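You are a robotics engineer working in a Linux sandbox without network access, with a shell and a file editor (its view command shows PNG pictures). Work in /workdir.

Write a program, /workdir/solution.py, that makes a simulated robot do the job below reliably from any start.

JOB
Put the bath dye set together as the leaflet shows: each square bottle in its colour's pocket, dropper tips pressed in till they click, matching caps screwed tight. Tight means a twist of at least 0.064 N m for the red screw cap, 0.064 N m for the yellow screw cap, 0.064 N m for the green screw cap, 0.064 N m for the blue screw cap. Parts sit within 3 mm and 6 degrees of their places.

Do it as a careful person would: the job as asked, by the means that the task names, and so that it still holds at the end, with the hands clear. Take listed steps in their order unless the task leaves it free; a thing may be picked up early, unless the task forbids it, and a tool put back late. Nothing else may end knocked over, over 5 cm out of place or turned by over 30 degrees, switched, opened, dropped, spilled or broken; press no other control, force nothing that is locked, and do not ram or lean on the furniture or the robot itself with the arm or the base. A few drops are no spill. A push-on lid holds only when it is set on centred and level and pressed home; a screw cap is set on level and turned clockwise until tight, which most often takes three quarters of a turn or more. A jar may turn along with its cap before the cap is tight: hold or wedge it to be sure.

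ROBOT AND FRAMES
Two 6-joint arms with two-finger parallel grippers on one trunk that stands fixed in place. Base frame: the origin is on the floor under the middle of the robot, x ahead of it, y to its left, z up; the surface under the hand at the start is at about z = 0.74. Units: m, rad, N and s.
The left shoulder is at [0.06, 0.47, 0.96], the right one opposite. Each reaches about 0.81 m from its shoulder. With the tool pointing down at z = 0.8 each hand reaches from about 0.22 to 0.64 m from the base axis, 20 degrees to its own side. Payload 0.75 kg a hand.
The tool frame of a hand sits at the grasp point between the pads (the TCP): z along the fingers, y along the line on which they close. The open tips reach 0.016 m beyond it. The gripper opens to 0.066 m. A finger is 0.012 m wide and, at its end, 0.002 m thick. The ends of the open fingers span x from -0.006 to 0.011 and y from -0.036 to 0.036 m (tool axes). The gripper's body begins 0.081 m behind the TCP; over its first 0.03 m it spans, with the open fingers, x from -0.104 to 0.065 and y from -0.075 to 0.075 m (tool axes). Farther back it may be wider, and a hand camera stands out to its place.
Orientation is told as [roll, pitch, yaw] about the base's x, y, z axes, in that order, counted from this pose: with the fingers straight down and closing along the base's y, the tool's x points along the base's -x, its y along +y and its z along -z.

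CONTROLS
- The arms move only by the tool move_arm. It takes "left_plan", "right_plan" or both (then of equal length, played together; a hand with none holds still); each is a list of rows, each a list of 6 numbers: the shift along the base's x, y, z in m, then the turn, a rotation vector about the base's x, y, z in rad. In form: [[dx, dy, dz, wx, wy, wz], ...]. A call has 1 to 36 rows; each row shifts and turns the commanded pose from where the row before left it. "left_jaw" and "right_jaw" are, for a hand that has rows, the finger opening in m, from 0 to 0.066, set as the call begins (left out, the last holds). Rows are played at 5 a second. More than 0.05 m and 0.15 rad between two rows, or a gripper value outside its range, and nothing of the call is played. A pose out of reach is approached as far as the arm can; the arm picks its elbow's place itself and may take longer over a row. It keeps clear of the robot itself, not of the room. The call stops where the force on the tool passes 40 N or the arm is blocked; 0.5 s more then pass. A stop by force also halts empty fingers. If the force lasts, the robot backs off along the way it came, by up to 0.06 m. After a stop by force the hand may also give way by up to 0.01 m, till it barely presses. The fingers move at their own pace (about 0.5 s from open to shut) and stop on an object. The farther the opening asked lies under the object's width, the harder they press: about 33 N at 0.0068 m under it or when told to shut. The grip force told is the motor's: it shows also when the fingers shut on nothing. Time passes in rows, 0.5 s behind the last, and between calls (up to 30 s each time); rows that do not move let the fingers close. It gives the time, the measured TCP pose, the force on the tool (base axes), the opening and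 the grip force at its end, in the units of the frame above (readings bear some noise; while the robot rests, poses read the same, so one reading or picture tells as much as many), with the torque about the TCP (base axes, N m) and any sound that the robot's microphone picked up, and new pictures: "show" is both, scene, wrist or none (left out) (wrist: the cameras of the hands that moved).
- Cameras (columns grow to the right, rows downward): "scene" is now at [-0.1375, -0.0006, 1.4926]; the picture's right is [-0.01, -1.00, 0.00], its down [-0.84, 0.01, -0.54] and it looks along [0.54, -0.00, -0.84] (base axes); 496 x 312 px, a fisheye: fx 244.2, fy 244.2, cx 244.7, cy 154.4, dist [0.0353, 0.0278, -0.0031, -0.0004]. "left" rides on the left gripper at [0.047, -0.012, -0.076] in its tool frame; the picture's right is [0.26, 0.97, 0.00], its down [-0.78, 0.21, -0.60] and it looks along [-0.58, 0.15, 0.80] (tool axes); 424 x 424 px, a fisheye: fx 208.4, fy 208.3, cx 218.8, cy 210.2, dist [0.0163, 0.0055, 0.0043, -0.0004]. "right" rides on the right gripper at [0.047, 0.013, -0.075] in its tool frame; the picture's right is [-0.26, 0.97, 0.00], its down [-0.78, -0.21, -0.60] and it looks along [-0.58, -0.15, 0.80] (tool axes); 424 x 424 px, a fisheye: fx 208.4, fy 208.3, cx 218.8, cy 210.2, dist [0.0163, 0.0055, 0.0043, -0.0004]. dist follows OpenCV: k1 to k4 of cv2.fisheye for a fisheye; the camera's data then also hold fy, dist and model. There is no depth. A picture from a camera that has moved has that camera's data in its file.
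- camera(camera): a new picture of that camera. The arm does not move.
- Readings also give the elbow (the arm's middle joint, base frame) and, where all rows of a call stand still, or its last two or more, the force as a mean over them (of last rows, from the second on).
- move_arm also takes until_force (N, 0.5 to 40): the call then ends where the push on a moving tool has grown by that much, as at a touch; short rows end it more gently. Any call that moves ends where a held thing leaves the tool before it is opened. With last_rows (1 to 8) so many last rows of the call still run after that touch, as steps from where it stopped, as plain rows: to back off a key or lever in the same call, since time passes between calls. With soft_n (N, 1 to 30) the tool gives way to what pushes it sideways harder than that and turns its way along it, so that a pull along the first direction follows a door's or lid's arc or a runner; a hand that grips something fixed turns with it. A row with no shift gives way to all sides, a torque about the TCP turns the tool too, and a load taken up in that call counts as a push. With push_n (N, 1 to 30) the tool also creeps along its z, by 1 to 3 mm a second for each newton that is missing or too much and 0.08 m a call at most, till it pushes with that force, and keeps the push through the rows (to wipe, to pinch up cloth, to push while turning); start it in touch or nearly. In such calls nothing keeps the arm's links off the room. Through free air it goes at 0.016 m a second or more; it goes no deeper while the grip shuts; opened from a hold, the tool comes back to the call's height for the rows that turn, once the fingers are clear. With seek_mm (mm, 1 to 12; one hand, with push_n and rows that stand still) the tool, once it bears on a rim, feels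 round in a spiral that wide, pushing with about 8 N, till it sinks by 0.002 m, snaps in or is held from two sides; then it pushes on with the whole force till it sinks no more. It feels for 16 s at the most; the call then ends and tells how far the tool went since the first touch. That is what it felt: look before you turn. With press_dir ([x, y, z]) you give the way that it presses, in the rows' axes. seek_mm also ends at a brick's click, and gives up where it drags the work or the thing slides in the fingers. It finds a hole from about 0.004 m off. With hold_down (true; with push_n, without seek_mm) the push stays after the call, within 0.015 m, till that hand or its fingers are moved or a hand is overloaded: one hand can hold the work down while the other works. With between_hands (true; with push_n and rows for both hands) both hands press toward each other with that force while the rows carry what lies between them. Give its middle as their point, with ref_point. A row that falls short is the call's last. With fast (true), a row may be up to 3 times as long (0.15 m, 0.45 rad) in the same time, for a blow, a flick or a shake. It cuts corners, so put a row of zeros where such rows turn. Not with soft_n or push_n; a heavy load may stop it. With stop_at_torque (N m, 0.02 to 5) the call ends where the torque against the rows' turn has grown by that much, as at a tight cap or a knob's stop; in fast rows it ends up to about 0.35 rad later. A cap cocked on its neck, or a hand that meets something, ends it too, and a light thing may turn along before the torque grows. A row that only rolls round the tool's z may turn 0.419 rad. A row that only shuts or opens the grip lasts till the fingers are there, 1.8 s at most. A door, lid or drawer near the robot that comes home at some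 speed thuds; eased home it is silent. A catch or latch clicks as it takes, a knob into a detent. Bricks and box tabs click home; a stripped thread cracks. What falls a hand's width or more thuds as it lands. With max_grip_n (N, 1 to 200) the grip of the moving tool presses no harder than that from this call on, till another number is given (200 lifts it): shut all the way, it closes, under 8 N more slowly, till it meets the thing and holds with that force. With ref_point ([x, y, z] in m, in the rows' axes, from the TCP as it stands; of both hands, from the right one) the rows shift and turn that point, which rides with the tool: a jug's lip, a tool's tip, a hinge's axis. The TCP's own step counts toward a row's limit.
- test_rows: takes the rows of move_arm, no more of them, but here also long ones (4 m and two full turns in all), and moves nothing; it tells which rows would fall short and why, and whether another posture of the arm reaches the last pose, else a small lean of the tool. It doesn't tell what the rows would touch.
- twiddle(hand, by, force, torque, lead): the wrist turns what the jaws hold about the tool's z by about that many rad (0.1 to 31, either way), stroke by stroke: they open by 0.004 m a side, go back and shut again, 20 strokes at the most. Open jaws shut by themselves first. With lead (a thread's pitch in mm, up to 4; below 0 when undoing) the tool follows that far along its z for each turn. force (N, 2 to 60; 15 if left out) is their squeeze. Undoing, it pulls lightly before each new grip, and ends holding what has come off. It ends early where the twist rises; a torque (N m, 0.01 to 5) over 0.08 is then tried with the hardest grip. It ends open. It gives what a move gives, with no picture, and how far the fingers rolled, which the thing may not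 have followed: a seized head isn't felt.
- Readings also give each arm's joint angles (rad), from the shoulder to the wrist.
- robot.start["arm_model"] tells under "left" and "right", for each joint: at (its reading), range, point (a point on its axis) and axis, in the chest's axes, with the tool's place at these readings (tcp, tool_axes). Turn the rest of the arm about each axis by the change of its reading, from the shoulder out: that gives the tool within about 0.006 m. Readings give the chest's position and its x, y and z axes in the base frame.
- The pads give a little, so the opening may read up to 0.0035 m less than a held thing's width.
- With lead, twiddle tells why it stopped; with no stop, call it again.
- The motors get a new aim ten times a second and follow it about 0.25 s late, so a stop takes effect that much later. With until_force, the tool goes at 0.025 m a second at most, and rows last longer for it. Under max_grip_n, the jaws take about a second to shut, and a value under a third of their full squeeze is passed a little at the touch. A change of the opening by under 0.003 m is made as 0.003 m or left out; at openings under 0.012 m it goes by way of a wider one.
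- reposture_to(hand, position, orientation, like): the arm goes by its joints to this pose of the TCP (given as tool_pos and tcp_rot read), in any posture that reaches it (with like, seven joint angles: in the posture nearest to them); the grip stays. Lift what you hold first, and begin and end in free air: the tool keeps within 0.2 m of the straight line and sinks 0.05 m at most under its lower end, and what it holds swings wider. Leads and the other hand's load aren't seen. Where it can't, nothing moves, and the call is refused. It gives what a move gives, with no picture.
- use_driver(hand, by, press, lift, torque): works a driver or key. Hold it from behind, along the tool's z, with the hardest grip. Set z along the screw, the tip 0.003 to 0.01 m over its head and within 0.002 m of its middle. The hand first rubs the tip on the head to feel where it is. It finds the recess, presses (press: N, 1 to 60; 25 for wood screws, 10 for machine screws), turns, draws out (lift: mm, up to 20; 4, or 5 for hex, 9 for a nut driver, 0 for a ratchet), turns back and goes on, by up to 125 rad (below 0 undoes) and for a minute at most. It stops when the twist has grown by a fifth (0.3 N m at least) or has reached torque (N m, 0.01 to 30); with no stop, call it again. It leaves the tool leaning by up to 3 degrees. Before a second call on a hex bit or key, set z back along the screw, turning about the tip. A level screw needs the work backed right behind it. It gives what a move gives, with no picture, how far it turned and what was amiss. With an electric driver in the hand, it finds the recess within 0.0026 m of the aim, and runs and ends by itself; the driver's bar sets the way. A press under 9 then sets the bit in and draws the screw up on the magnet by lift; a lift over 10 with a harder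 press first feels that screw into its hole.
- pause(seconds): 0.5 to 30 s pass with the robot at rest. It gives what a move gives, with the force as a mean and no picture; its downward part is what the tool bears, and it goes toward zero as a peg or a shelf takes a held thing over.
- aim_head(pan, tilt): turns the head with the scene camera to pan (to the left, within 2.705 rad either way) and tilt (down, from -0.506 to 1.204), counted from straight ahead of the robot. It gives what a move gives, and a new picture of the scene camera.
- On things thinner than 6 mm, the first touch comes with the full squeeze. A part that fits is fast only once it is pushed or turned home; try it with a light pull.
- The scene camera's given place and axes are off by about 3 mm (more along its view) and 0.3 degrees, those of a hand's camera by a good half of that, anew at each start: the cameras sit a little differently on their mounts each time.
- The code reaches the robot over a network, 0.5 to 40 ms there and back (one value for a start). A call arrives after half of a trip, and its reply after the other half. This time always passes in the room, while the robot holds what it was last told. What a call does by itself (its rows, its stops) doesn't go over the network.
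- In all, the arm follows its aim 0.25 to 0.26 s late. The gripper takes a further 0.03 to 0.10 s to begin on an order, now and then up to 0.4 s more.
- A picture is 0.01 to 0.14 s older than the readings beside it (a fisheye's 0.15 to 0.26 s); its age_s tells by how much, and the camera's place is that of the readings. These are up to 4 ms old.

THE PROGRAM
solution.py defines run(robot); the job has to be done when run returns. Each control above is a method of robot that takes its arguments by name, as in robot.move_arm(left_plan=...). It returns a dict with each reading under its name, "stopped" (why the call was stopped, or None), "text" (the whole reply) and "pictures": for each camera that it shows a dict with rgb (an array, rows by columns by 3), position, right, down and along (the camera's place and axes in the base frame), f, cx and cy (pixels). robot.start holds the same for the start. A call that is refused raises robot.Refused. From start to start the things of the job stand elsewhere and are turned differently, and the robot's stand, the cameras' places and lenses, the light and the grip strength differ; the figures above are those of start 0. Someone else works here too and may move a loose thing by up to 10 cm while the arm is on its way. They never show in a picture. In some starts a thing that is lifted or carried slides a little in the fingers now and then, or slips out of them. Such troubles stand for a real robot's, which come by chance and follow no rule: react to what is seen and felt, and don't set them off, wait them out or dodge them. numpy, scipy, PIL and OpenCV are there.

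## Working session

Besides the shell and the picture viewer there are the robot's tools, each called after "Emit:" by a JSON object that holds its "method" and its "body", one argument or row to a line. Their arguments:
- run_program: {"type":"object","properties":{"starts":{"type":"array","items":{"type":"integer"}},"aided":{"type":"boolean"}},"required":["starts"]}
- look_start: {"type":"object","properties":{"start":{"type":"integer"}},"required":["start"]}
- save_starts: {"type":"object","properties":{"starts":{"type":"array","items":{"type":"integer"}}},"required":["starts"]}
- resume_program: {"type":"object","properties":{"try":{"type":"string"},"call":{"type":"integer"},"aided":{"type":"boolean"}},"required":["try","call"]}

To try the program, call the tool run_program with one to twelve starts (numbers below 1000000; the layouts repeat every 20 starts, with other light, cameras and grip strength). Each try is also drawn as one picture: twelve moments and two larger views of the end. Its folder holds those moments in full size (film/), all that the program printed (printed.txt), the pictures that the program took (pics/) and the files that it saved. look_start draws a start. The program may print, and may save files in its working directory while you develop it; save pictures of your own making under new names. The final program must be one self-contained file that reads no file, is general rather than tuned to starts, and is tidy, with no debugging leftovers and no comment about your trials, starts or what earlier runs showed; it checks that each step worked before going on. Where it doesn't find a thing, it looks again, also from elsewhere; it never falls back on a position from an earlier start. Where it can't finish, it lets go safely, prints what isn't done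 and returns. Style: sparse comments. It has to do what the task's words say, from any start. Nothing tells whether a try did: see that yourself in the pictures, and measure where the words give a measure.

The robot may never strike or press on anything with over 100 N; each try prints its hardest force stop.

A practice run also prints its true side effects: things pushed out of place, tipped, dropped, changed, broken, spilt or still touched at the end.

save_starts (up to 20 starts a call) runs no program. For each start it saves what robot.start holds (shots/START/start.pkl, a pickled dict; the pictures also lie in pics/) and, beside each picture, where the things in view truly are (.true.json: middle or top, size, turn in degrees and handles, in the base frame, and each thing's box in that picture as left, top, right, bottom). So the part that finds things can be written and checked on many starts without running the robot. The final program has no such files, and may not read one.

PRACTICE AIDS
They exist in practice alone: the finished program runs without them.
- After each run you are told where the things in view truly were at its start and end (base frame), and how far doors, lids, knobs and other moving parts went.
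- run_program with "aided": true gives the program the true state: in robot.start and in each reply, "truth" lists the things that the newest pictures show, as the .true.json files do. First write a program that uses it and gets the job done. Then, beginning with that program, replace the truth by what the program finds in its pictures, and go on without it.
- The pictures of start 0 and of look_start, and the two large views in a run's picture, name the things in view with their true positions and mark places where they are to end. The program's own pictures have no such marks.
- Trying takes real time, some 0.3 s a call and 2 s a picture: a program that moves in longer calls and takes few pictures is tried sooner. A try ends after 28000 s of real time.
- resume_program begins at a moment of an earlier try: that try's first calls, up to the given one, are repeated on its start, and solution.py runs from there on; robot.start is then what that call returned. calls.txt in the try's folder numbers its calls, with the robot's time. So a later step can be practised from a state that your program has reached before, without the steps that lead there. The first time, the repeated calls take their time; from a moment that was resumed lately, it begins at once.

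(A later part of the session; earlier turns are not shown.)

```bash
cd /workdir && cat src/c_fingers.py src/c_round.py src/c_stand.py src/c_types.py src/e_room.py
```

```text
FINGER_END, PAD = 0.016, 0.01
FINGER_SECTIONS = np.array([  # z, x from, x to, y from, y to, in mm from the middle of the pad's plane
    [17, -2.5, 9.5, -0.7, 3.2], [-35, -21, 19.5, 3.5, 25], [-43, -23, 26, 4, 29], [-56, -29, 29, 2, 29], [-74, -29, 24, 2, 26]])


def finger_edges(gap):
    """The outlines of both fingers, in the tool's frame."""
    parts = []
    for side in (-1, 1):
        for a, b, normal in (((-2.6, 0.33, 12.7), (-22.6, 5.8, -43.4), (0, -1, 0)),
                             ((0.4, 0.0, 16.0), (6.2, 0.0, 16.0), (0, -1, 0)),
                             ((9.0, 3.76, 12.5), (17.1, 20.7, -27.5), (1, 0.3, 0))):
            a, b = (np.array([a, b]) / 1000 + [0, gap / 2, 0]) * [1, side, 1]
            parts.append(line(a, b, np.array(normal) * [1, side, 1], (0.7, 0.15, 0.15), spacing=0.002))
    return joined(parts)


def finger_sections(gap, side):
    """Points round one finger at many heights, in the tool's frame."""
    levels = np.linspace(FINGER_SECTIONS[0, 0], FINGER_SECTIONS[-1, 0], 19)
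    x0, x1, y0, y1 = [np.interp(-levels, -FINGER_SECTIONS[:, 0], c) for c in FINGER_SECTIONS[:, 1:].T]
    return np.stack([np.stack([x0 + t * (x1 - x0), side * (y + 500 * gap), levels], -1)
                     for t in (0, 0.33, 0.67, 1) for y in (y0, y1)], 1) / 1000


def past_fingers(view):
    """A mask of the pixels that show the room rather than the gripper or the lens's dark rim."""
    rows, cols = np.indices(view.rgb.shape[:2])
    free = (np.hypot(cols - view.centre[0], rows - view.centre[1]) < 1.1 * view.f[0]) & (rows < 0.86 * len(rows))
    free = free.astype(np.uint8)
    for side in (-1, 1):
        pixels = np.round(view.project(view.tool(finger_sections(view.gap, side)))).astype(np.int32)
        for pair in zip(pixels, pixels[1:]):
            cv2.fillConvexPoly(free, cv2.convexHull(np.concatenate(pair)), 0)
    return cv2.erode(free, np.ones((3, 3), np.uint8)).astype(np.float32)


class Turned:
    """A solid of revolution, given by its profile: (radius, height) in mm, from the bottom up."""

    def __init__(self, profile):
        self.profile = np.array(profile, float) / 1000
        r, z = self.profile.T
        self.normals = unit(np.stack([np.diff(z), -np.diff(r)], 1))

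    def radius(self, z):
        r, heights = self.profile.T
        return np.interp(z, heights + 1e-7 * np.arange(len(r)), r, left=-1, right=-1)

    def hides(self, points, eye):
        track = points[:, None] + unit(eye - points)[:, None] * np.arange(0.0008, 0.06, 0.0008)[:, None]
        return (np.hypot(track[..., 0], track[..., 1]) < self.radius(track[..., 2]) - 0.00005).any(1)

    def outline(self, eye, step=(0, 0, 0), spacing=0.001, group=0):
        """Its silhouette, including the places where it stands out against itself."""
        away, bearing = np.hypot(*eye[:2]), np.arctan2(eye[1], eye[0])
        parts = []
        for i, (r, z) in enumerate(self.profile[1:-1]):
            below, above = self.normals[i], self.normals[i + 1]
            if below[0] * above[1] - below[1] * above[0] > 0:
                ring = circle(r, z, step, group, max(8, int(2 * np.pi * r / spacing)))
                sight = eye - ring.point
                facing = np.stack([(sight * ring.normal).sum(1), sight[:, 2]], 1) @ np.array([below, above]).T > 0
                ring.normal = ring.normal * (below + above)[0] + UP * (below + above)[1]
                parts.append(ring[facing[:, 0] != facing[:, 1]])
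        for a, b, (nr, nz) in zip(self.profile, self.profile[1:], self.normals):
            cosine = (nr * a[0] + nz * (a[1] - eye[2])) / (nr * away + 1e-12)
            if abs(cosine) < 0.98 and norm(b - a) > 2 * spacing:
                for angle in bearing + np.array([1, -1]) * np.arccos(cosine):
                    out = np.array([np.cos(angle), np.sin(angle), 0])
                    ends = [out * r + z * UP for r, z in (a + (b - a) * t for t in (0.08, 0.92))]
                    parts.append(line(*ends, out * nr + nz * UP, step, group, spacing))
        edges = joined(parts)
        return edges[~self.hides(edges.point, eye)]

    def ring(self, eye, radius, z, step=(0, 0, 0), group=1, spacing=0.001):
        edges = circle(radius / 1000, z / 1000, step, group, max(8, int(2 * np.pi * radius / 1000 / spacing)))
        return edges[~self.hides(edges.point, eye)]

    def inside(self, heights):
        return np.vstack([circle(0.6 * self.radius(z / 1000), z / 1000, 0, count=6).point for z in heights])

    def hull(self):
        return np.vstack([circle(r + 0.001, z, 0, count=12).point for r, z in self.profile])

COLOURS = ("red", "yellow", "green", "blue")
STAND_TOP = TABLE + 0.034
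POCKET_PITCH = 0.062
POCKET_Y = 0.0075
LABEL_Y = -0.0277
LABEL_RGB = ((235, 70, 80), (240, 230, 90), (70, 195, 105), (60, 105, 215))
LABEL_STEP = ((0, 0.5, 0.5), (0, 0, 1), (1, 0, 0), (1, 0, 0))
GREY = np.full(3, 1 / 3)


def pocket_centre(k):
    return np.array([(k - 1.5) * POCKET_PITCH, POCKET_Y, 0.0])


def stand_edges(eye):
    """The stand's pockets, labels and outline. Where a side shows, the outline runs along its foot, where the red begins."""
    outline = rectangle((0, 0, -0.0005), (0.2594, 0.0837), (0, -0.5, -0.5), 0)
    beyond = ((eye - outline.point) * outline.normal).sum(1)
    outline.point[beyond > 0, 2] = TABLE + 0.0005 - STAND_TOP
    outline.step[beyond > -0.003], outline.group[beyond > -0.003] = (0.9, -0.5, -0.5), 3
    parts = [outline]
    for k in range(4):
        parts.append(rectangle(pocket_centre(k) - 0.001 * UP, (0.0354, 0.0354), GREY, 1))
        parts.append(rectangle(((k - 1.5) * POCKET_PITCH, LABEL_Y, 0.0003), (0.0457, 0.0198), LABEL_STEP[k], 2))
    return joined(parts)


def stand_template(step, parts, eye):
    """The stand's top, with the parts in it drawn as they lean over it when seen from eye."""
    fine, corner = step / 3, np.array([round(0.13 / step * 3), round(0.042 / step * 3)])
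    g = level_grid((0, 0, 0), (0.13, 0.042), fine)
    image = np.full(g.shape, 235, np.float32)
    for k in range(4):
        dx = np.abs(g[..., 0] - (k - 1.5) * POCKET_PITCH)
        image[(dx < 0.0177) & (np.abs(g[..., 1] - POCKET_Y) < 0.0177)] = 125
        image[(dx < 0.023) & (np.abs(g[..., 1] - LABEL_Y) < 0.01)] = LABEL_RGB[k]
    for part in parts:
        points = part.in_stand()
        points = (points - points[:, 2:] * eye / eye[2])[:, :2]
        paint = np.array(LABEL_RGB[part.pocket]) * part.dyed + part.pale
        cv2.fillConvexPoly(image, cv2.convexHull(np.round(points / fine + corner).astype(np.int32)), paint.tolist())
    size = (2 * round(0.13 / step) + 1, 2 * round(0.042 / step) + 1)
    return cv2.GaussianBlur(cv2.resize(image, size, interpolation=cv2.INTER_AREA), (0, 0), 0.8)


def tints(rgb):
    """Brightness and two colour differences, little affected by the light's strength."""
    r, g, b = np.moveaxis(np.log(rgb + 25), -1, 0)
    return np.stack([0.7 * np.log(rgb.min(-1) + 25), r - g, 0.5 * (r + g) - b], -1).astype(np.float32)


def match_stand(view, centre, half, yaws, parts=(), step=0.003):
    """The best match of the stand's top within a square about centre: (score, pose)."""
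    best, centre = (-1.0, None), np.r_[centre[:2], STAND_TOP]
    for yaw in yaws:
        template = tints(stand_template(step, parts, (view.cam.p - centre) @ yawed(yaw)))
        grid = level_grid(centre, (half + 0.13, half + 0.042), step, yaw)
        image = tints(cv2.GaussianBlur(view.sample(grid), (0, 0), 0.6))
        free = view.sample(grid, view.free) > 0.5
        if free.sum() < template.size / 6:
            continue
        image[~free] = image[free].mean(0)
        _, score, _, (col, row) = cv2.minMaxLoc(cv2.matchTemplate(image, template, cv2.TM_CCOEFF_NORMED))
        if score > best[0]:
            best = (score, Pose(grid[row + template.shape[0] // 2, col + template.shape[1] // 2], yawed(yaw)))
    return best


def find_stand(view, parts):
    """The pose of the stand, with these parts in it, in a picture of the whole table; None where it isn't seen."""
    score, pose = match_stand(view, (0.38, 0.05), 0.3, np.radians(np.arange(-180, 180, 6)), parts)
    if score < 0.45:
        return None
    for part in parts:
        view.hide(pose(part.in_stand()))
    fit = fit_edges(view, stand_edges, pose, information([0.01, 0.01, 0.001, 0.01, 0.01, 0.1]), (2, 1.5, 1))
    return Pose((*fit.pose.p[:2], STAND_TOP), yawed(yaw_of(fit.pose.R))) if fit.share > 0.5 else None


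class Part:
    """A loose part, upright along its frame's z.

    grips: where its frame lies along the tool's x and z, and its width there. clear, entry and seat: how high its
    frame is over the stand's top when it passes over what is there, when it begins to go in, and when it is home.
    """
    yaws = (0.0,)

    def __init__(self, colour):
        self.colour, self.pocket = colour, COLOURS.index(colour)
        self.name = f"{colour} {self.sort}"
        self.pose = self.last_seen = None

    def edges(self, eye):
        return self.solid.outline(eye)

    def hull(self):
        return self.solid.hull()

    def in_stand(self):
        """Points round what shows of the part when it is home, in the stand's frame."""
        return np.maximum(pocket_centre(self.pocket) + self.seat * UP + self.hull(), (-1, -1, 0))


class Bottle(Part):
    sort, sure = "bottle", 0.52
    dyed, pale = 0.5, 40
    solid = Turned([(0, 61), (12.75, 61), (12.75, 63), (9.75, 63), (9.75, 76), (0, 76)])
    yaws = np.radians(np.arange(0, 90, 10))
    bottom, top, radius = 0.0, 0.076, 0.02
    grips, opening = [(0.0034, 0.0585, 0.034)], 0.052
    clear, entry, seat = 0.0, 0.0, -0.024

    def edges(self, eye):
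        dye = np.array(LABEL_RGB[self.pocket], float)
        square = rectangle((0, 0, 0.0535), (0.0308, 0.0308), -unit(dye - dye.mean()), 2, 0.001)
        outline, mouth = self.solid.outline(eye), [self.solid.ring(eye, radius, 76) for radius in (6.5, 9.75)]
        return outline[outline.point[:, 2] < 0.0759] + joined(mouth) + square[~self.solid.hides(square.point, eye)]

    def patches(self, eye):
        dye = circle(0.0142, 0.0535, 0, count=16).point
        return {"white": circle(0.0081, 0.076, 0, count=8).point, self.colour: dye[~self.solid.hides(dye, eye)]}

    def hull(self):
        return np.vstack([self.solid.hull(), box((-0.018, 0.018), (-0.018, 0.018), (0, 0.061), 0.04)])


class Tip(Part):
    sort, sure = "dropper tip", 0.58
    dyed, pale = 0.0, 200
    solid = Turned([(0, -10.8), (5.5, -10.8), (6.5, -8), (6.5, 0), (9.6, 0), (9.6, 1.2), (6.1, 1.2), (6.1, 10.7), (1.9, 21.9), (0, 21.9)])
    bottom, top, radius = -0.0108, 0.022, 0.01
    grips, opening = [(0.0034, 0.019, 0.0122)], 0.032
    clear, entry, seat = 0.063, 0.063, 0.0548

    def __init__(self, colour):
        super().__init__(colour)
        self.name = f"dropper tip of the {colour} bottle"

    def edges(self, eye):
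        outline = self.solid.outline(eye)
        return outline[outline.point[:, 2] < 0.0218] + self.solid.ring(eye, 1.9, 21.9)

    def patches(self, eye):
        return {"white": self.solid.inside((0.6, 6, 14)), "dim": self.solid.ring(eye, 13, 0, spacing=0.005).point}


class Cap(Part):
    sort, sure = "cap", 0.45
    dyed, pale = 0.7, 0
    solid = Turned([(0, 0), (13.9, 0), (13.9, 18.5), (10.4, 22), (10.0, 39.5), (8.7, 41), (0, 41)])
    bottom, top, radius = 0.0, 0.041, 0.014
    grips, opening = [(0.001, 0.027, 0.0278), (0.001, 0.044, 0.0204)], 0.044
    clear, entry, seat, tight = 0.077, 0.057, 0.0445, 0.0385
    regrip, width, turned = Pose((0.001, 0, 0.025), DOWNWARD), 0.0278, 0.0

    def patches(self, eye):
        return {self.colour: self.solid.inside((5, 15, 28, 38))}


def rate(view, part, pose, shifts):
    """How well the picture shows the part at pose, for each of the shifts: 0 to 1."""
    eye = pose.inv()(view.cam.p)
    score = np.ones(len(shifts))
    for colour, points in part.patches(eye).items():
        pixels = view.project(pose(points) + shifts[:, None])
        free = view.read(pixels, view.free)
        score *= ramp((view.read(pixels, view.likeness[colour]) * free).sum(1) / (free.sum(1) + 1), 0.1, 0.6)
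    likely, spins = score > 0.2, np.zeros(len(shifts))
    score[~likely] = 0
    if likely.any():
        spun = [pose @ Pose((0, 0, 0), yawed(spin)) for spin in part.yaws]
        matches = [agreement(view, part.edges(p.inv()(view.cam.p))[::2], p, shifts[likely]) for p in spun]
        score[likely] *= np.max(matches, 0)
        spins[likely] = np.take(part.yaws, np.argmax(matches, 0))
    return score, spins


def scan(view, part, centre, half):
    """The places about centre, and at its height, where the part seems to stand: (score, pose), best first."""
    found, tile = [], min(half, 0.02)
    for middle in level_grid(centre, (half - tile, half - tile), 2 * tile).reshape(-1, 3):
        sight = middle + part.top * UP - view.cam.p
        if sight @ view.cam.R[:, 2] < 0.4 * norm(sight) or -sight[2] < 0.5 * norm(sight):
            continue
        shifts = level_grid((0, 0, 0), (tile, tile), 1.3 * norm(sight) / view.f[0]).reshape(-1, 3)
        score, spins = rate(view, part, Pose(middle), shifts)
        best = np.argmax(score)
        if score[best] > 0.3:
            found.append((float(score[best]), Pose(middle + shifts[best], yawed(spins[best]))))
    kept = []
    for score, pose in sorted(found, key=lambda item: -item[0]):
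        if all(norm(pose.p - other.p) > 0.025 for _, other in kept):
            kept.append((score, pose))
    return kept


GRIPPER_BODY = np.vstack([box((-0.025, 0.03), (-0.075, 0.075), (-0.1, -0.076)), box((-0.118, -0.04), (-0.025, 0.025), (-0.137, -0.095)),
                          box((0.03, 0.066), (-0.025, 0.025), (-0.092, -0.072)), box((-0.04, 0.04), (-0.04, 0.04), (-0.215, -0.1), 0.03)])


def gripper_points(gap):
    return np.vstack([GRIPPER_BODY, finger_sections(gap, 1).reshape(-1, 3), finger_sections(gap, -1).reshape(-1, 3)])


class Leaflet:
    """The standing leaflet. Its frame lies at the right end of its foot, x toward its back and y along it."""
    width, height, lean = 0.42, 0.265, 0.555
    yaws = (0.0,)

    def __init__(self, view, stand):
        shifts = level_grid((0.45, 0.25, TABLE), (0.25, 0.4), 0.004).reshape(-1, 3)
        score, _ = rate(view, self, Pose((0.45, 0.25, TABLE)), shifts - (0.45, 0.25, TABLE))
        if score.max() > 0.52:
            self.pose = fit_edges(view, self.edges, Pose(shifts[np.argmax(score)]), information([0.005, 0.005, 1e-4, 1e-3, 1e-3, 0.05]), (2, 1.5)).pose
        else:
            self.pose = Pose((stand.p[0] - 0.04, stand.p[1] + 0.14, TABLE))

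    def face(self, y, z):
        return np.stack(np.broadcast_arrays(self.lean * np.array(z), y, z), -1)

    def edges(self, _):
        foot, ridge = self.face((0, 0.2), 0), self.face((0, 0.2), self.height)
        return joined([line(*foot, (-1, 0, 0), 0, spacing=0.008), line(*ridge, UP, 0, spacing=0.008),
                       line(foot[0], ridge[0], (0, -1, 0), 0, spacing=0.008), line(foot[0], (0.19, 0, 0), (0, -1, 0), 0, spacing=0.006)])

    def patches(self, _):
        return {"white": self.face(0.008, np.linspace(0.01, 0.25, 7)), "dim": self.face(np.linspace(0.03, 0.12, 7), 0.06),
                "red": np.array([(-0.012, y, 0) for y in (-0.01, 0.01, 0.03, 0.05)])}

    def clearance(self, points):
        x, y, z = self.pose.inv()(points).T
        face = (self.lean * z - x) / np.hypot(1, self.lean)
        return np.max([face, x - 0.2, -y, y - self.width, z - self.height], 0).min()


def part_clearance(part, pose, points):
    x, y, z = (points - pose.p).T
    return np.maximum(np.hypot(x, y) - part.radius, z - part.top).min()


def stand_clearance(stand, points):
    x, y, z = stand.inv()(points).T
    return np.max([np.abs(x) - 0.13, np.abs(y) - 0.042, z], 0)


def bare_table(view, grid):
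    """Which points of a raster on the table show its red top, or can't be seen."""
    return (view.sample(grid, view.likeness["red"]) > 0.5) | (view.sample(grid, view.free) < 0.5)
```

```bash
cd /workdir && cat src/f_workplace.py
```

```text
CRUISE = 0.9
REACH, ROOM = 0.578, 0.012
HEAD_AIMS = ((0.15, 0.95), (-0.3, 0.95), (0.55, 0.95), (0.15, 0.7))
STUDY = ((0.15, 0.0), (0.12, 0.5), (0.12, -0.7), (0.095, 0.0), (0.13, 0.25), (0.11, -0.35), (0.14, -0.15))


class Workplace:
    """The arms, and what they know of the things round them."""

    def __init__(self, robot):
        self.robot = robot
        self.arms = [Arm(robot, "left"), Arm(robot, "right")]
        self.parts = [sort(colour) for sort in (Bottle, Tip, Cap) for colour in COLOURS]
        self.fitted, self.tight, self.off_centre, self.head_shift = [], [], np.zeros((4, 3)), np.zeros(3)
        self.head = self.scene = self.stand = self.first_stand = self.stand_home = self.leaflet = None
        self.setbacks = 0

    def socket(self, part, height, yaw=0.0):
        return self.stand @ Pose(pocket_centre(part.pocket) + self.off_centre[part.pocket] + height * UP, yawed(yaw))

    def nearest(self, point):
        return min(self.arms, key=lambda arm: arm.distance(point))

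    def beyond_reach(self, point):
        return self.nearest(point).distance(point) - REACH

    def standing(self):
        """The parts whose places are known, with their poses."""
        loads = [arm.load for arm in self.arms]
        return [(part, self.socket(part, part.seat) if part in self.fitted else part.pose)
                for part in self.parts if part not in loads and (part in self.fitted or part.pose)]

    def clearance(self, arm, poses, gap, target=None):
        """The least room between the gripper, at any of the poses, and the things round it, but for the target."""
        points = np.vstack([pose(gripper_points(gap)) for pose in poses])
        room = [self.leaflet.clearance(points)] if self.leaflet else [1.0]
        if arm.load and self.leaflet:
            room.append(self.leaflet.clearance(np.vstack([(pose @ arm.held)(arm.load.hull()) for pose in poses])))
        low = points[points[:, 2] < 0.87]
        if len(low) and self.stand:
            room.append(stand_clearance(self.stand, low).min() + 0.004)
            room += [part_clearance(part, pose, low) + 0.004 for part, pose in self.standing()
                     if target is None or norm((pose.p - target)[:2]) > 0.012]
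        return min(room)

    def roomiest(self, arm, choices, gap, target=None):
        """Of several choices, each a list of poses, the first that is in reach and has room enough, else the roomiest.

        After repeated setbacks a later one is taken, so as not to fail the same way again.
        """
        best, most, skip = None, 0.0, self.setbacks // 2
        for poses in choices:
            if any(arm.posture(pose) is None for pose in poses):
                continue
            room, last = self.clearance(arm, poses, gap, target), poses[-1]
            near_body = last.p[0] < 0.3 or arm.distance(last.p) < 0.22
            if room > most and (not near_body or arm.admits(last)):
                best, most, skip = poses, min(room, ROOM), skip - (room > ROOM)
                if skip < 0:
                    break
        return best

    def travel(self, arm, goal, jaw=None):
        """Rises, crosses over to the goal by the roomiest way, and comes down to it."""
        here, gap, best = arm.pose, max(arm.gap, jaw or 0), (-1.0, None)
        way = here.to(goal)
        if norm(way[:2]) < 0.06 and norm(way[3:]) < 0.25 and not arm.load and here.p[2] > goal.p[2] - 0.01:
            return arm.move(goal, jaw=jaw)
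        for height, back in ((CRUISE, 0), (CRUISE, 0.01), (CRUISE + 0.05, 0), (CRUISE + 0.05, 0.06)):
            ends = [arm.drawn_in(pose.raised(max(0, height - pose.p[2]))) for pose in (here, goal)]
            drawn_back = [Pose(np.r_[min(here.p[0], goal.p[0]) - back, end.p[1:]], end.R) for end in ends if back]
            route = arm.route([ends[0], *drawn_back, ends[1], goal])
            room = self.clearance(arm, [pose for pose in route if pose.p[2] > CRUISE - 0.01], gap)
            if room > best[0] + 0.002:
                best = (room, route)
            if room > 0.01:
                break
        arm.follow(best[1], jaw=jaw)

    def park(self, arm):
        rest = hand((0.22, 0.4 * arm.sign, 0.98))
        if not arm.in_step:
            if arm.pose.p[2] < 0.95:
                arm.move(arm.drawn_in(arm.pose.raised(0.95 - arm.pose.p[2])))
            arm.reposture(rest)
        elif norm(arm.pose.to(rest)) > 0.05:
            self.travel(arm, rest)

    def make_way(self, arm):
        for other in self.arms:
            if other is not arm:
                self.park(other)

    def survey_scene(self):
        """Finds the stand and the leaflet with the head's camera; tells whether the stand has moved."""
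        for arm in self.arms:
            self.park(arm)
        for aim in HEAD_AIMS:
            if aim != self.head:
                self.robot.aim_head(pan=aim[0], tilt=aim[1])
                self.robot.pause(seconds=0.5)
                self.head = aim
            view = View(self.robot.camera(camera="scene")["pictures"]["scene"])
            view.cam = view.cam.moved(self.head_shift)
            stand = find_stand(view, self.fitted)
            if stand:
                moved = not self.scene or norm(stand.to(self.scene.stand) * [1, 1, 1, 0, 0, 0.1]) > 0.004
                self.scene, view.stand, self.stand = view, stand, stand
                self.leaflet = self.leaflet or Leaflet(view, stand)
                return moved
        raise Setback("the stand is nowhere to be seen")

    def viewpoint(self, arm, target, distance, yaw):
        """A pose from which the camera sees target beyond the fingertips; the tool leans as far as it must to get there."""
        axis = np.cross(arm.outward(target), UP)
        choices = []
        for lean in np.arange(0, 0.8, 0.1):
            for spin in (0, -0.3, 0.3, -0.6):
                R = turn(lean * axis) @ yawed(yaw + spin) @ DOWNWARD
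                pose = Pose(target - R @ [0.032, 0, distance], R)
                choices.append([pose, pose.moved(0.005 * arm.outward(target))])
        best = self.roomiest(arm, choices, OPEN)
        return best and best[0]

    def calibrate(self, arm):
        """Looks at the stand from several sides to learn the arm's true poses; gives the stand's, if that came out well."""
        self.make_way(arm)
        stand, views, sightings = self.scene.stand, [], []
        facing = wrap(yaw_of(stand.R) + np.pi / 2, np.pi)
        for distance, yaw in STUDY:
            pose = self.viewpoint(arm, stand.p, distance, facing + yaw * arm.sign)
            if not pose:
                continue
            self.travel(arm, pose, jaw=OPEN)
            view, guess = arm.look(), stand
            views.append(view)
            arm.fit_mount(views)
            if not sightings:
                guess = match_stand(view, stand.p, 0.05, yaw_of(stand.R) + np.radians(np.arange(-9, 10, 3)))[1] or stand
            fit = fit_edges(view, stand_edges, guess, information([0.02] * 3 + [0.1] * 3), (10, 8, 6, 4, 3, 2, 2), glare=1.5)
            if fit.share > 0.5 and fit.hits > 120:
                sighting = (view.q, view.cam.inv() @ fit.pose, fit.info)
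                offsets, agreed, misfit = arm.calibrate(sightings + [sighting], self.scene.stand)
                if misfit < 4.5:
                    arm.offsets, stand = offsets, agreed
                    sightings.append(sighting)
            if len(sightings) == 4 or len(views) - len(sightings) > 2:
                break
        return stand if len(sightings) == 4 or len(sightings) == len(views) == 3 else None

    def prepare(self, arm):
        """Matches the arm with its camera and with the head's; that counts only if the stand has kept still meanwhile."""
        if not self.scene:
            self.survey_scene()
            self.first_stand = self.stand
        stand = self.calibrate(arm)
        if not self.survey_scene() and stand:
            shift = (stand.p - self.stand.p) * [0.65, 0.65, 0]
            self.head_shift += shift
            self.scene.cam, self.stand = self.scene.cam.moved(shift), self.stand.moved(shift)
            self.scene.stand, arm.matched = self.stand, True
```

```bash
cd /workdir && sed -n 1,270p src/g_job.py
```

```text
NUDGES = [(0, 0), (0, 0), (0.0015, 0), (-0.0015, 0)]
THREAD, ROLL_STEP = 4 * np.pi, 0.125
TIGHT = 0.11  # N m at the wrist: the 0.064 asked for, the joint's friction and a margin
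RASTER, TABLE_THICKNESS = 0.002, 0.04


class Job(Workplace):
    def reaches(self, arm, part):
        place = self.socket(part, 0).p
        return arm.distance(place) < REACH or arm is self.nearest(place)

    def hide_stand(self, view, whole=False, but=None):
        """Masks the parts in the stand, and if asked the stand too."""
        for part in self.fitted:
            if part is not but:
                view.hide(self.stand(part.in_stand() + self.off_centre[part.pocket]))
        if whole:
            for k in range(4):
                view.hide(self.stand(pocket_centre(k) + box((-0.037, 0.037), (-0.05, 0.035), (-0.034, 0), 0.04)))

    def note(self, view, wanted, centre, half):
        """Enters the places of the loose parts that the view shows, as far as they are needed next."""
        self.hide_stand(view, whole=True)
        sorts = (Tip, Cap) if isinstance(wanted, Tip) else type(wanted)
        tips = None
        for part in self.parts:
            if part.pose or part in self.fitted or not isinstance(part, sorts):
                continue
            level = np.r_[centre[:2], TABLE + 0.004 - part.bottom]
            if isinstance(part, Tip):
                found = tips = scan(view, part, level, half) if tips is None else tips
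            else:
                found = scan(view, part, level, half)
            for score, pose in found:
                taken = any(norm((pose.p - other.p)[:2]) < 0.018 for _, other in self.standing())
                if score > part.sure and self.beyond_reach(pose.p) < 0.06 and not taken and self.leaflet.clearance(pose.p[None]) > 0:
                    part.pose = pose
                    break

    def search(self, part):
        """Looks over the table with the hands' cameras till the part is seen."""
        side = 1 if isinstance(part, Bottle) else -1
        first = part.last_seen if part.last_seen is not None else self.first_stand.p + (-0.07, 0.31 * side, 0)
        spots = sorted(box((0.27, 0.51), (-0.6, 0.6), (0, 0), 0.15)[::2], key=lambda spot: norm((spot - first)[:2]))
        for spot in [first] + spots:
            arm = self.nearest(spot)
            spot = np.array([max(spot[0], 0.24), spot[1], TABLE + part.top / 2])
            pose = self.viewpoint(arm, spot, 0.17, 0.0)
            if pose:
                self.make_way(arm)
                self.travel(arm, pose, jaw=OPEN)
                self.note(arm.look(), part, spot, 0.18)
                if part.pose:
                    return
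        raise Unfinished(f"the {part.name} is nowhere to be seen")

    def sight(self, arm, part, known=None):
        """Refines the part's pose from a new picture; gives what is known of it then."""
        view = arm.look()
        found = scan(view, part, part.pose.p, 0.018 if known is None else 0.005)
        if found and found[0][0] > (0.38 if known is None else 0.3):
            start = found[0][1]
            spin = wrap(yaw_of(start.R) - yaw_of(part.pose.R), np.pi / 2) if isinstance(part, Bottle) else 0.0
            start.R = yawed(yaw_of(part.pose.R) + spin)
            prior, known = (start, information([0.004, 0.004, 0.003, 0.01, 0.01, 0.1])) if known is None else \
                (part.pose, loosened(known, [0.0008] * 3 + [0.004] * 3))
            fit = fit_edges(view, part.edges, prior, known, (4, 3, 3, 2, 2), floor=3, start=start)
            if fit.share > 0.3:
                part.pose, part.last_seen = fit.pose, fit.pose.p
                return fit.known
        part.pose, part.last_seen = None, part.pose.p
        self.note(view, part, part.last_seen, 0.14)
        raise Setback(f"the {part.name} is not where it was")

    def grip_choices(self, part, leans):
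        """On the trays, small parts are taken with the gripper's long bracket turned away from the tall things behind."""
        if isinstance(part, Bottle):
            yaws = wrap(yaw_of(part.pose.R), np.pi / 2) + np.pi / 2 * np.array([0, -1, 1, 2])
        elif part.pose.p[0] + 0.055 < self.stand.p[0] and abs(part.pose.p[1]) < 0.1:
            yaws = [0, np.pi, -0.4, 0.4, -1.57, 1.57]
        else:
            yaws = [np.pi, 3.0, 2.8, -3.0, -2.8, 0, 2.4, -2.4, 1.57, -1.57]
        for lean, (x, z, width), yaw in itertools.product(leans, part.grips, yaws):
            pad = hand(part.pose.p, yaw) @ Pose((0, 0, PAD - z), turn([0, lean, 0]))
            grip = pad @ Pose((-x, 0, -PAD))
            grip.width = width
            yield [grip.raised(part.top + FINGER_END + 0.008 - z), grip]

    def pick(self, arm, part):
        self.make_way(arm)
        if arm.gap > part.opening + 0.003:
            arm.open(part.opening)
        for leans in ((0,), (0.3, -0.3), (0.5, -0.5)):
            choice = self.roomiest(arm, self.grip_choices(part, leans), part.opening, part.pose.p)
            if choice:
                break
        else:
            raise Unfinished(f"the {part.name} can't be got at")
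        hover, grip = choice
        part.pose = Pose(part.pose.p, yawed(yaw_of(grip.R @ DOWNWARD)))
        wanted, rise = grip.inv() @ part.pose, hover.p[2] - grip.p[2]

        def over(height):
            return Pose(part.pose.p + height * UP, yawed(yaw_of(part.pose.R))) @ wanted.inv()

        above = [[over(rise + 0.025) @ Pose((-shift, 0, 0))] for shift in (0.044, 0.03, 0.015, 0)]
        self.travel(arm, (self.roomiest(arm, above, part.opening) or [hover])[0], jaw=part.opening)
        known = self.sight(arm, part)
        arm.move(over(rise), step=0.015)
        arm.settle(over(rise), 0.0025)
        self.sight(arm, part, known)
        arm.move(over(rise), over(0.008), step=0.008)
        if arm.lower(over(0), 5.0) > 0.004:
            raise Setback(f"the fingers met something over the {part.name}")
        x, _, z = arm.pose.inv()(part.pose.p)
        arm.width = grip.width
        arm.shut()
        if not arm.grips():
            raise Setback(f"the fingers missed the {part.name}")
        arm.load, arm.held = part, Pose((x, 0, z), wanted.R)
        arm.move(arm.pose.raised(0.025), step=0.008)

    def sight_load(self, view, arm):
        """Measures how the load lies in the fingers, and masks it."""
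        part = arm.load
        if arm.empty():
            raise Setback(f"the {part.name} has slipped out")
        prior, least = view.tool @ arm.held, -0.005 if arm.grips() else 0.003
        edges = part.edges(prior.inv()(view.cam.p))
        shifts = box((-0.003, 0.003), (-0.001, 0.001), (least, least + 0.021), 0.0005)
        score = agreement(view, edges, prior, shifts @ view.tool.R.T) - 8 * np.linalg.norm(shifts * [2, 2, 1], axis=1)
        slid = view.tool @ arm.held.moved(shifts[np.argmax(score)])
        known = information([0.0008, 0.0005, 0.003, 0.004, 0.01, 0.006])
        kept, moved = [fit_edges(view, part.edges, prior, known, (3, 2, 2), 3, start, blur=0.7) for start in (prior, slid)]
        fit = moved if moved.share > kept.share + 0.05 or not arm.grips() else kept
        if fit.share > 0.5 or not arm.grips():
            arm.held, arm.width = view.tool.inv() @ fit.pose, arm.gap + 0.001
        view.hide(fit.pose(part.hull()))

    def sight_stand(self, view, doubt):
        """Finds the stand within doubt of where it was; if it isn't there, looks for it from the head."""
        self.hide_stand(view)
        shifts = level_grid((0, 0, 0), (doubt, doubt), 0.001).reshape(-1, 3)
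        edges = stand_edges(self.stand.inv()(view.cam.p))
        start = self.stand.moved(shifts[np.argmax(agreement(view, edges[::2], self.stand, shifts))])
        known = information([doubt, doubt, 0.003, 0.012, 0.012, 0.03])
        fit = fit_edges(view, stand_edges, self.stand, known, (5, 4, 3, 2, 2), start=start, glare=1.5)
        if fit.share < 0.5 or fit.hits < 60:
            self.survey_scene()
            raise Setback("the stand is not where it was")
        self.stand = fit.pose

    def sight_socket(self, arm, doubt):
        """Measures the load, the stand and, for a tip or cap, how its bottle sits in the pocket."""
        view, bottle = arm.look(), self.parts[arm.load.pocket]
        self.sight_load(view, arm)
        past_load = view.free.copy()
        self.sight_stand(view, doubt)
        if bottle is not arm.load:
            view.free = past_load
            self.hide_stand(view, but=bottle)
            centred = self.stand @ Pose(pocket_centre(bottle.pocket) + bottle.seat * UP)
            fit = fit_edges(view, bottle.edges, centred, information([8e-4, 8e-4, 3e-4, 0.003, 0.003, 0.02]), (2, 2, 1.5), floor=3)
            if fit.share > 0.45 and fit.hits > 40:
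                self.off_centre[bottle.pocket, :2] = np.clip(centred.inv()(fit.pose.p)[:2], -0.0012, 0.0012)

    def let_go(self, arm, opening):
        arm.relax()
        arm.load = None
        arm.open(opening)

    def table_room(self):
        """A raster over the table, and how far each of its points is from the edge and from all things but the stand."""
        grid = level_grid((0.4, 0.05, TABLE), (0.21, 0.39), RASTER)
        self.hide_stand(self.scene, whole=True)
        past_edge = np.maximum.accumulate(bare_table(self.scene, grid - TABLE_THICKNESS * UP), axis=1)
        bare = cv2.morphologyEx(bare_table(self.scene, grid).astype(np.uint8), cv2.MORPH_CLOSE, np.ones((5, 5), np.uint8))
        room = RASTER * (cv2.distanceTransform(bare & past_edge, cv2.DIST_L2, 5) - 0.5)
        for part, pose in self.standing():
            if part not in self.fitted:
                room = np.minimum(room, np.linalg.norm((grid - pose.p)[..., :2], axis=2) - part.radius - 0.012)
        return grid, room

    def shared_spots(self):
        """The bare places on the table that both hands reach, and the room at each."""
        grid, room = self.table_room()
        reach = np.max([np.linalg.norm((grid - arm.chain.shoulder)[..., :2], axis=2) for arm in self.arms], 0)
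        keep = (reach < REACH - 0.003) & (room > 0.014)
        return grid[keep], room[keep]

    def free_spots(self):
        """The places before the stand where a part can be passed on, the best first."""
        spots, room = self.shared_spots()
        room = np.minimum(room, stand_clearance(self.stand, spots) - 0.006)
        kept = []
        for i in np.argsort(0.03 * (spots[:, 0] + np.abs(spots[:, 1])) - np.minimum(room, 0.04)):
            if room[i] > 0.014 and spots[i, 0] < self.stand.p[0] and all(norm(spots[i] - other) > 0.02 for other in kept):
                kept.append(spots[i])
        return kept

    def put_down(self, arm, part):
        """Stands the part where the other hand can take it."""
        self.make_way(arm)
        downs = (Pose(spot - part.bottom * UP, yawed(yaw)) @ arm.held.inv() for spot in self.free_spots() for yaw in (0, np.pi, -0.4, 0.4))
        choice = self.roomiest(arm, ([down.raised(0.03), down] for down in downs), part.opening)
        if not choice:
            raise Unfinished(f"there is no room to pass the {part.name} on")
        place = choice[1] @ arm.held
        self.travel(arm, choice[0])
        view = arm.look()
        self.sight_load(view, arm)
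        if bare_table(view, level_grid((*place.p[:2], TABLE), (0.016, 0.016), 0.002)).mean() < 0.8:
            self.survey_scene()
            raise Setback("something is in the way on the table")
        goal = place @ arm.held.inv()
        arm.move(goal.raised(0.009), step=0.008)
        if arm.lower(goal.raised(-0.008), 3.5) > 0.015 or not arm.grips():
            raise Setback(f"the {part.name} did not come down on the table")
        part.pose = Pose((*(arm.pose @ arm.held).p[:2], place.p[2]), place.R)
        self.let_go(arm, part.opening)
        arm.move(arm.pose.raised(0.04), step=0.012)

    def facing(self, arm, part, held):
        """The turn of the part in the stand that leaves the hand room, if it can be with the fingers in line with the row."""
        now = yaw_of(arm.pose.R @ DOWNWARD) - yaw_of(self.stand.R)
        yaws = np.arange(4) * np.pi / 2 if isinstance(part, Bottle) else np.arange(16) * np.pi / 8
        yaws = sorted(yaws, key=lambda yaw: abs(np.cos(yaw)) + 0.1 * abs(wrap(yaw - now)))
        choices = [[self.socket(part, height, yaw) @ held.inv() for height in (part.clear + 0.006, part.seat)] for yaw in yaws]
        choice = self.roomiest(arm, choices, part.opening - 0.006, self.socket(part, 0).p)
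        if not choice:
            raise Unfinished(f"the place of the {part.name} can't be got at")
        return yaws[choices.index(choice)]

    def place(self, arm, part):
        """Takes the part in the hand to its pocket, or its bottle, and puts it home."""
        def over(height, nudge=(0, 0)):
            return self.socket(part, height, yaw) @ Pose((*nudge, 0)) @ arm.held.inv()

        self.make_way(arm)
        yaw = self.facing(arm, part, arm.held)
        self.travel(arm, arm.drawn_in(over(part.clear + 0.018)))
        self.sight_socket(arm, 0.012)
        arm.move(over(part.clear + 0.008), step=0.008)
        for nudge in NUDGES:
            arm.settle(over(part.entry + 0.009, nudge), 0.0015)
            self.sight_socket(arm, 0.003)
            arm.settle(over(part.entry + 0.008, nudge), 0.002, 2)
            left = arm.lower(over(part.seat - 0.005, nudge), 6.0 if isinstance(part, Bottle) else 3.5) - 0.005
            if not arm.grips():
                raise Setback(f"the {part.name} has slipped")
            if left < 0.0045 and (not isinstance(part, Tip) or self.press(arm)):
                self.fitted.append(part)
                if isinstance(part, Cap):
                    arm.load, part.turned = None, 0.0
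                    return self.tighten(arm, part, arm.held)
                self.let_go(arm, part.opening - 0.005)
                return arm.move(arm.drawn_in(arm.pose.raised(0.04)), step=0.012)
        raise Setback(f"the {part.name} does not go in")

    def press(self, arm):
        """Pushes straight down, harder and harder, till the tip clicks."""
        for force in range(8, 30, 3):
            if "snap" in arm.heard or "click" in arm.heard:
                return True
            arm.bear([arm.pose], force)
        return "snap" in arm.heard or "click" in arm.heard

    def roll_room(self, arm, pose_at, direction, target):
```

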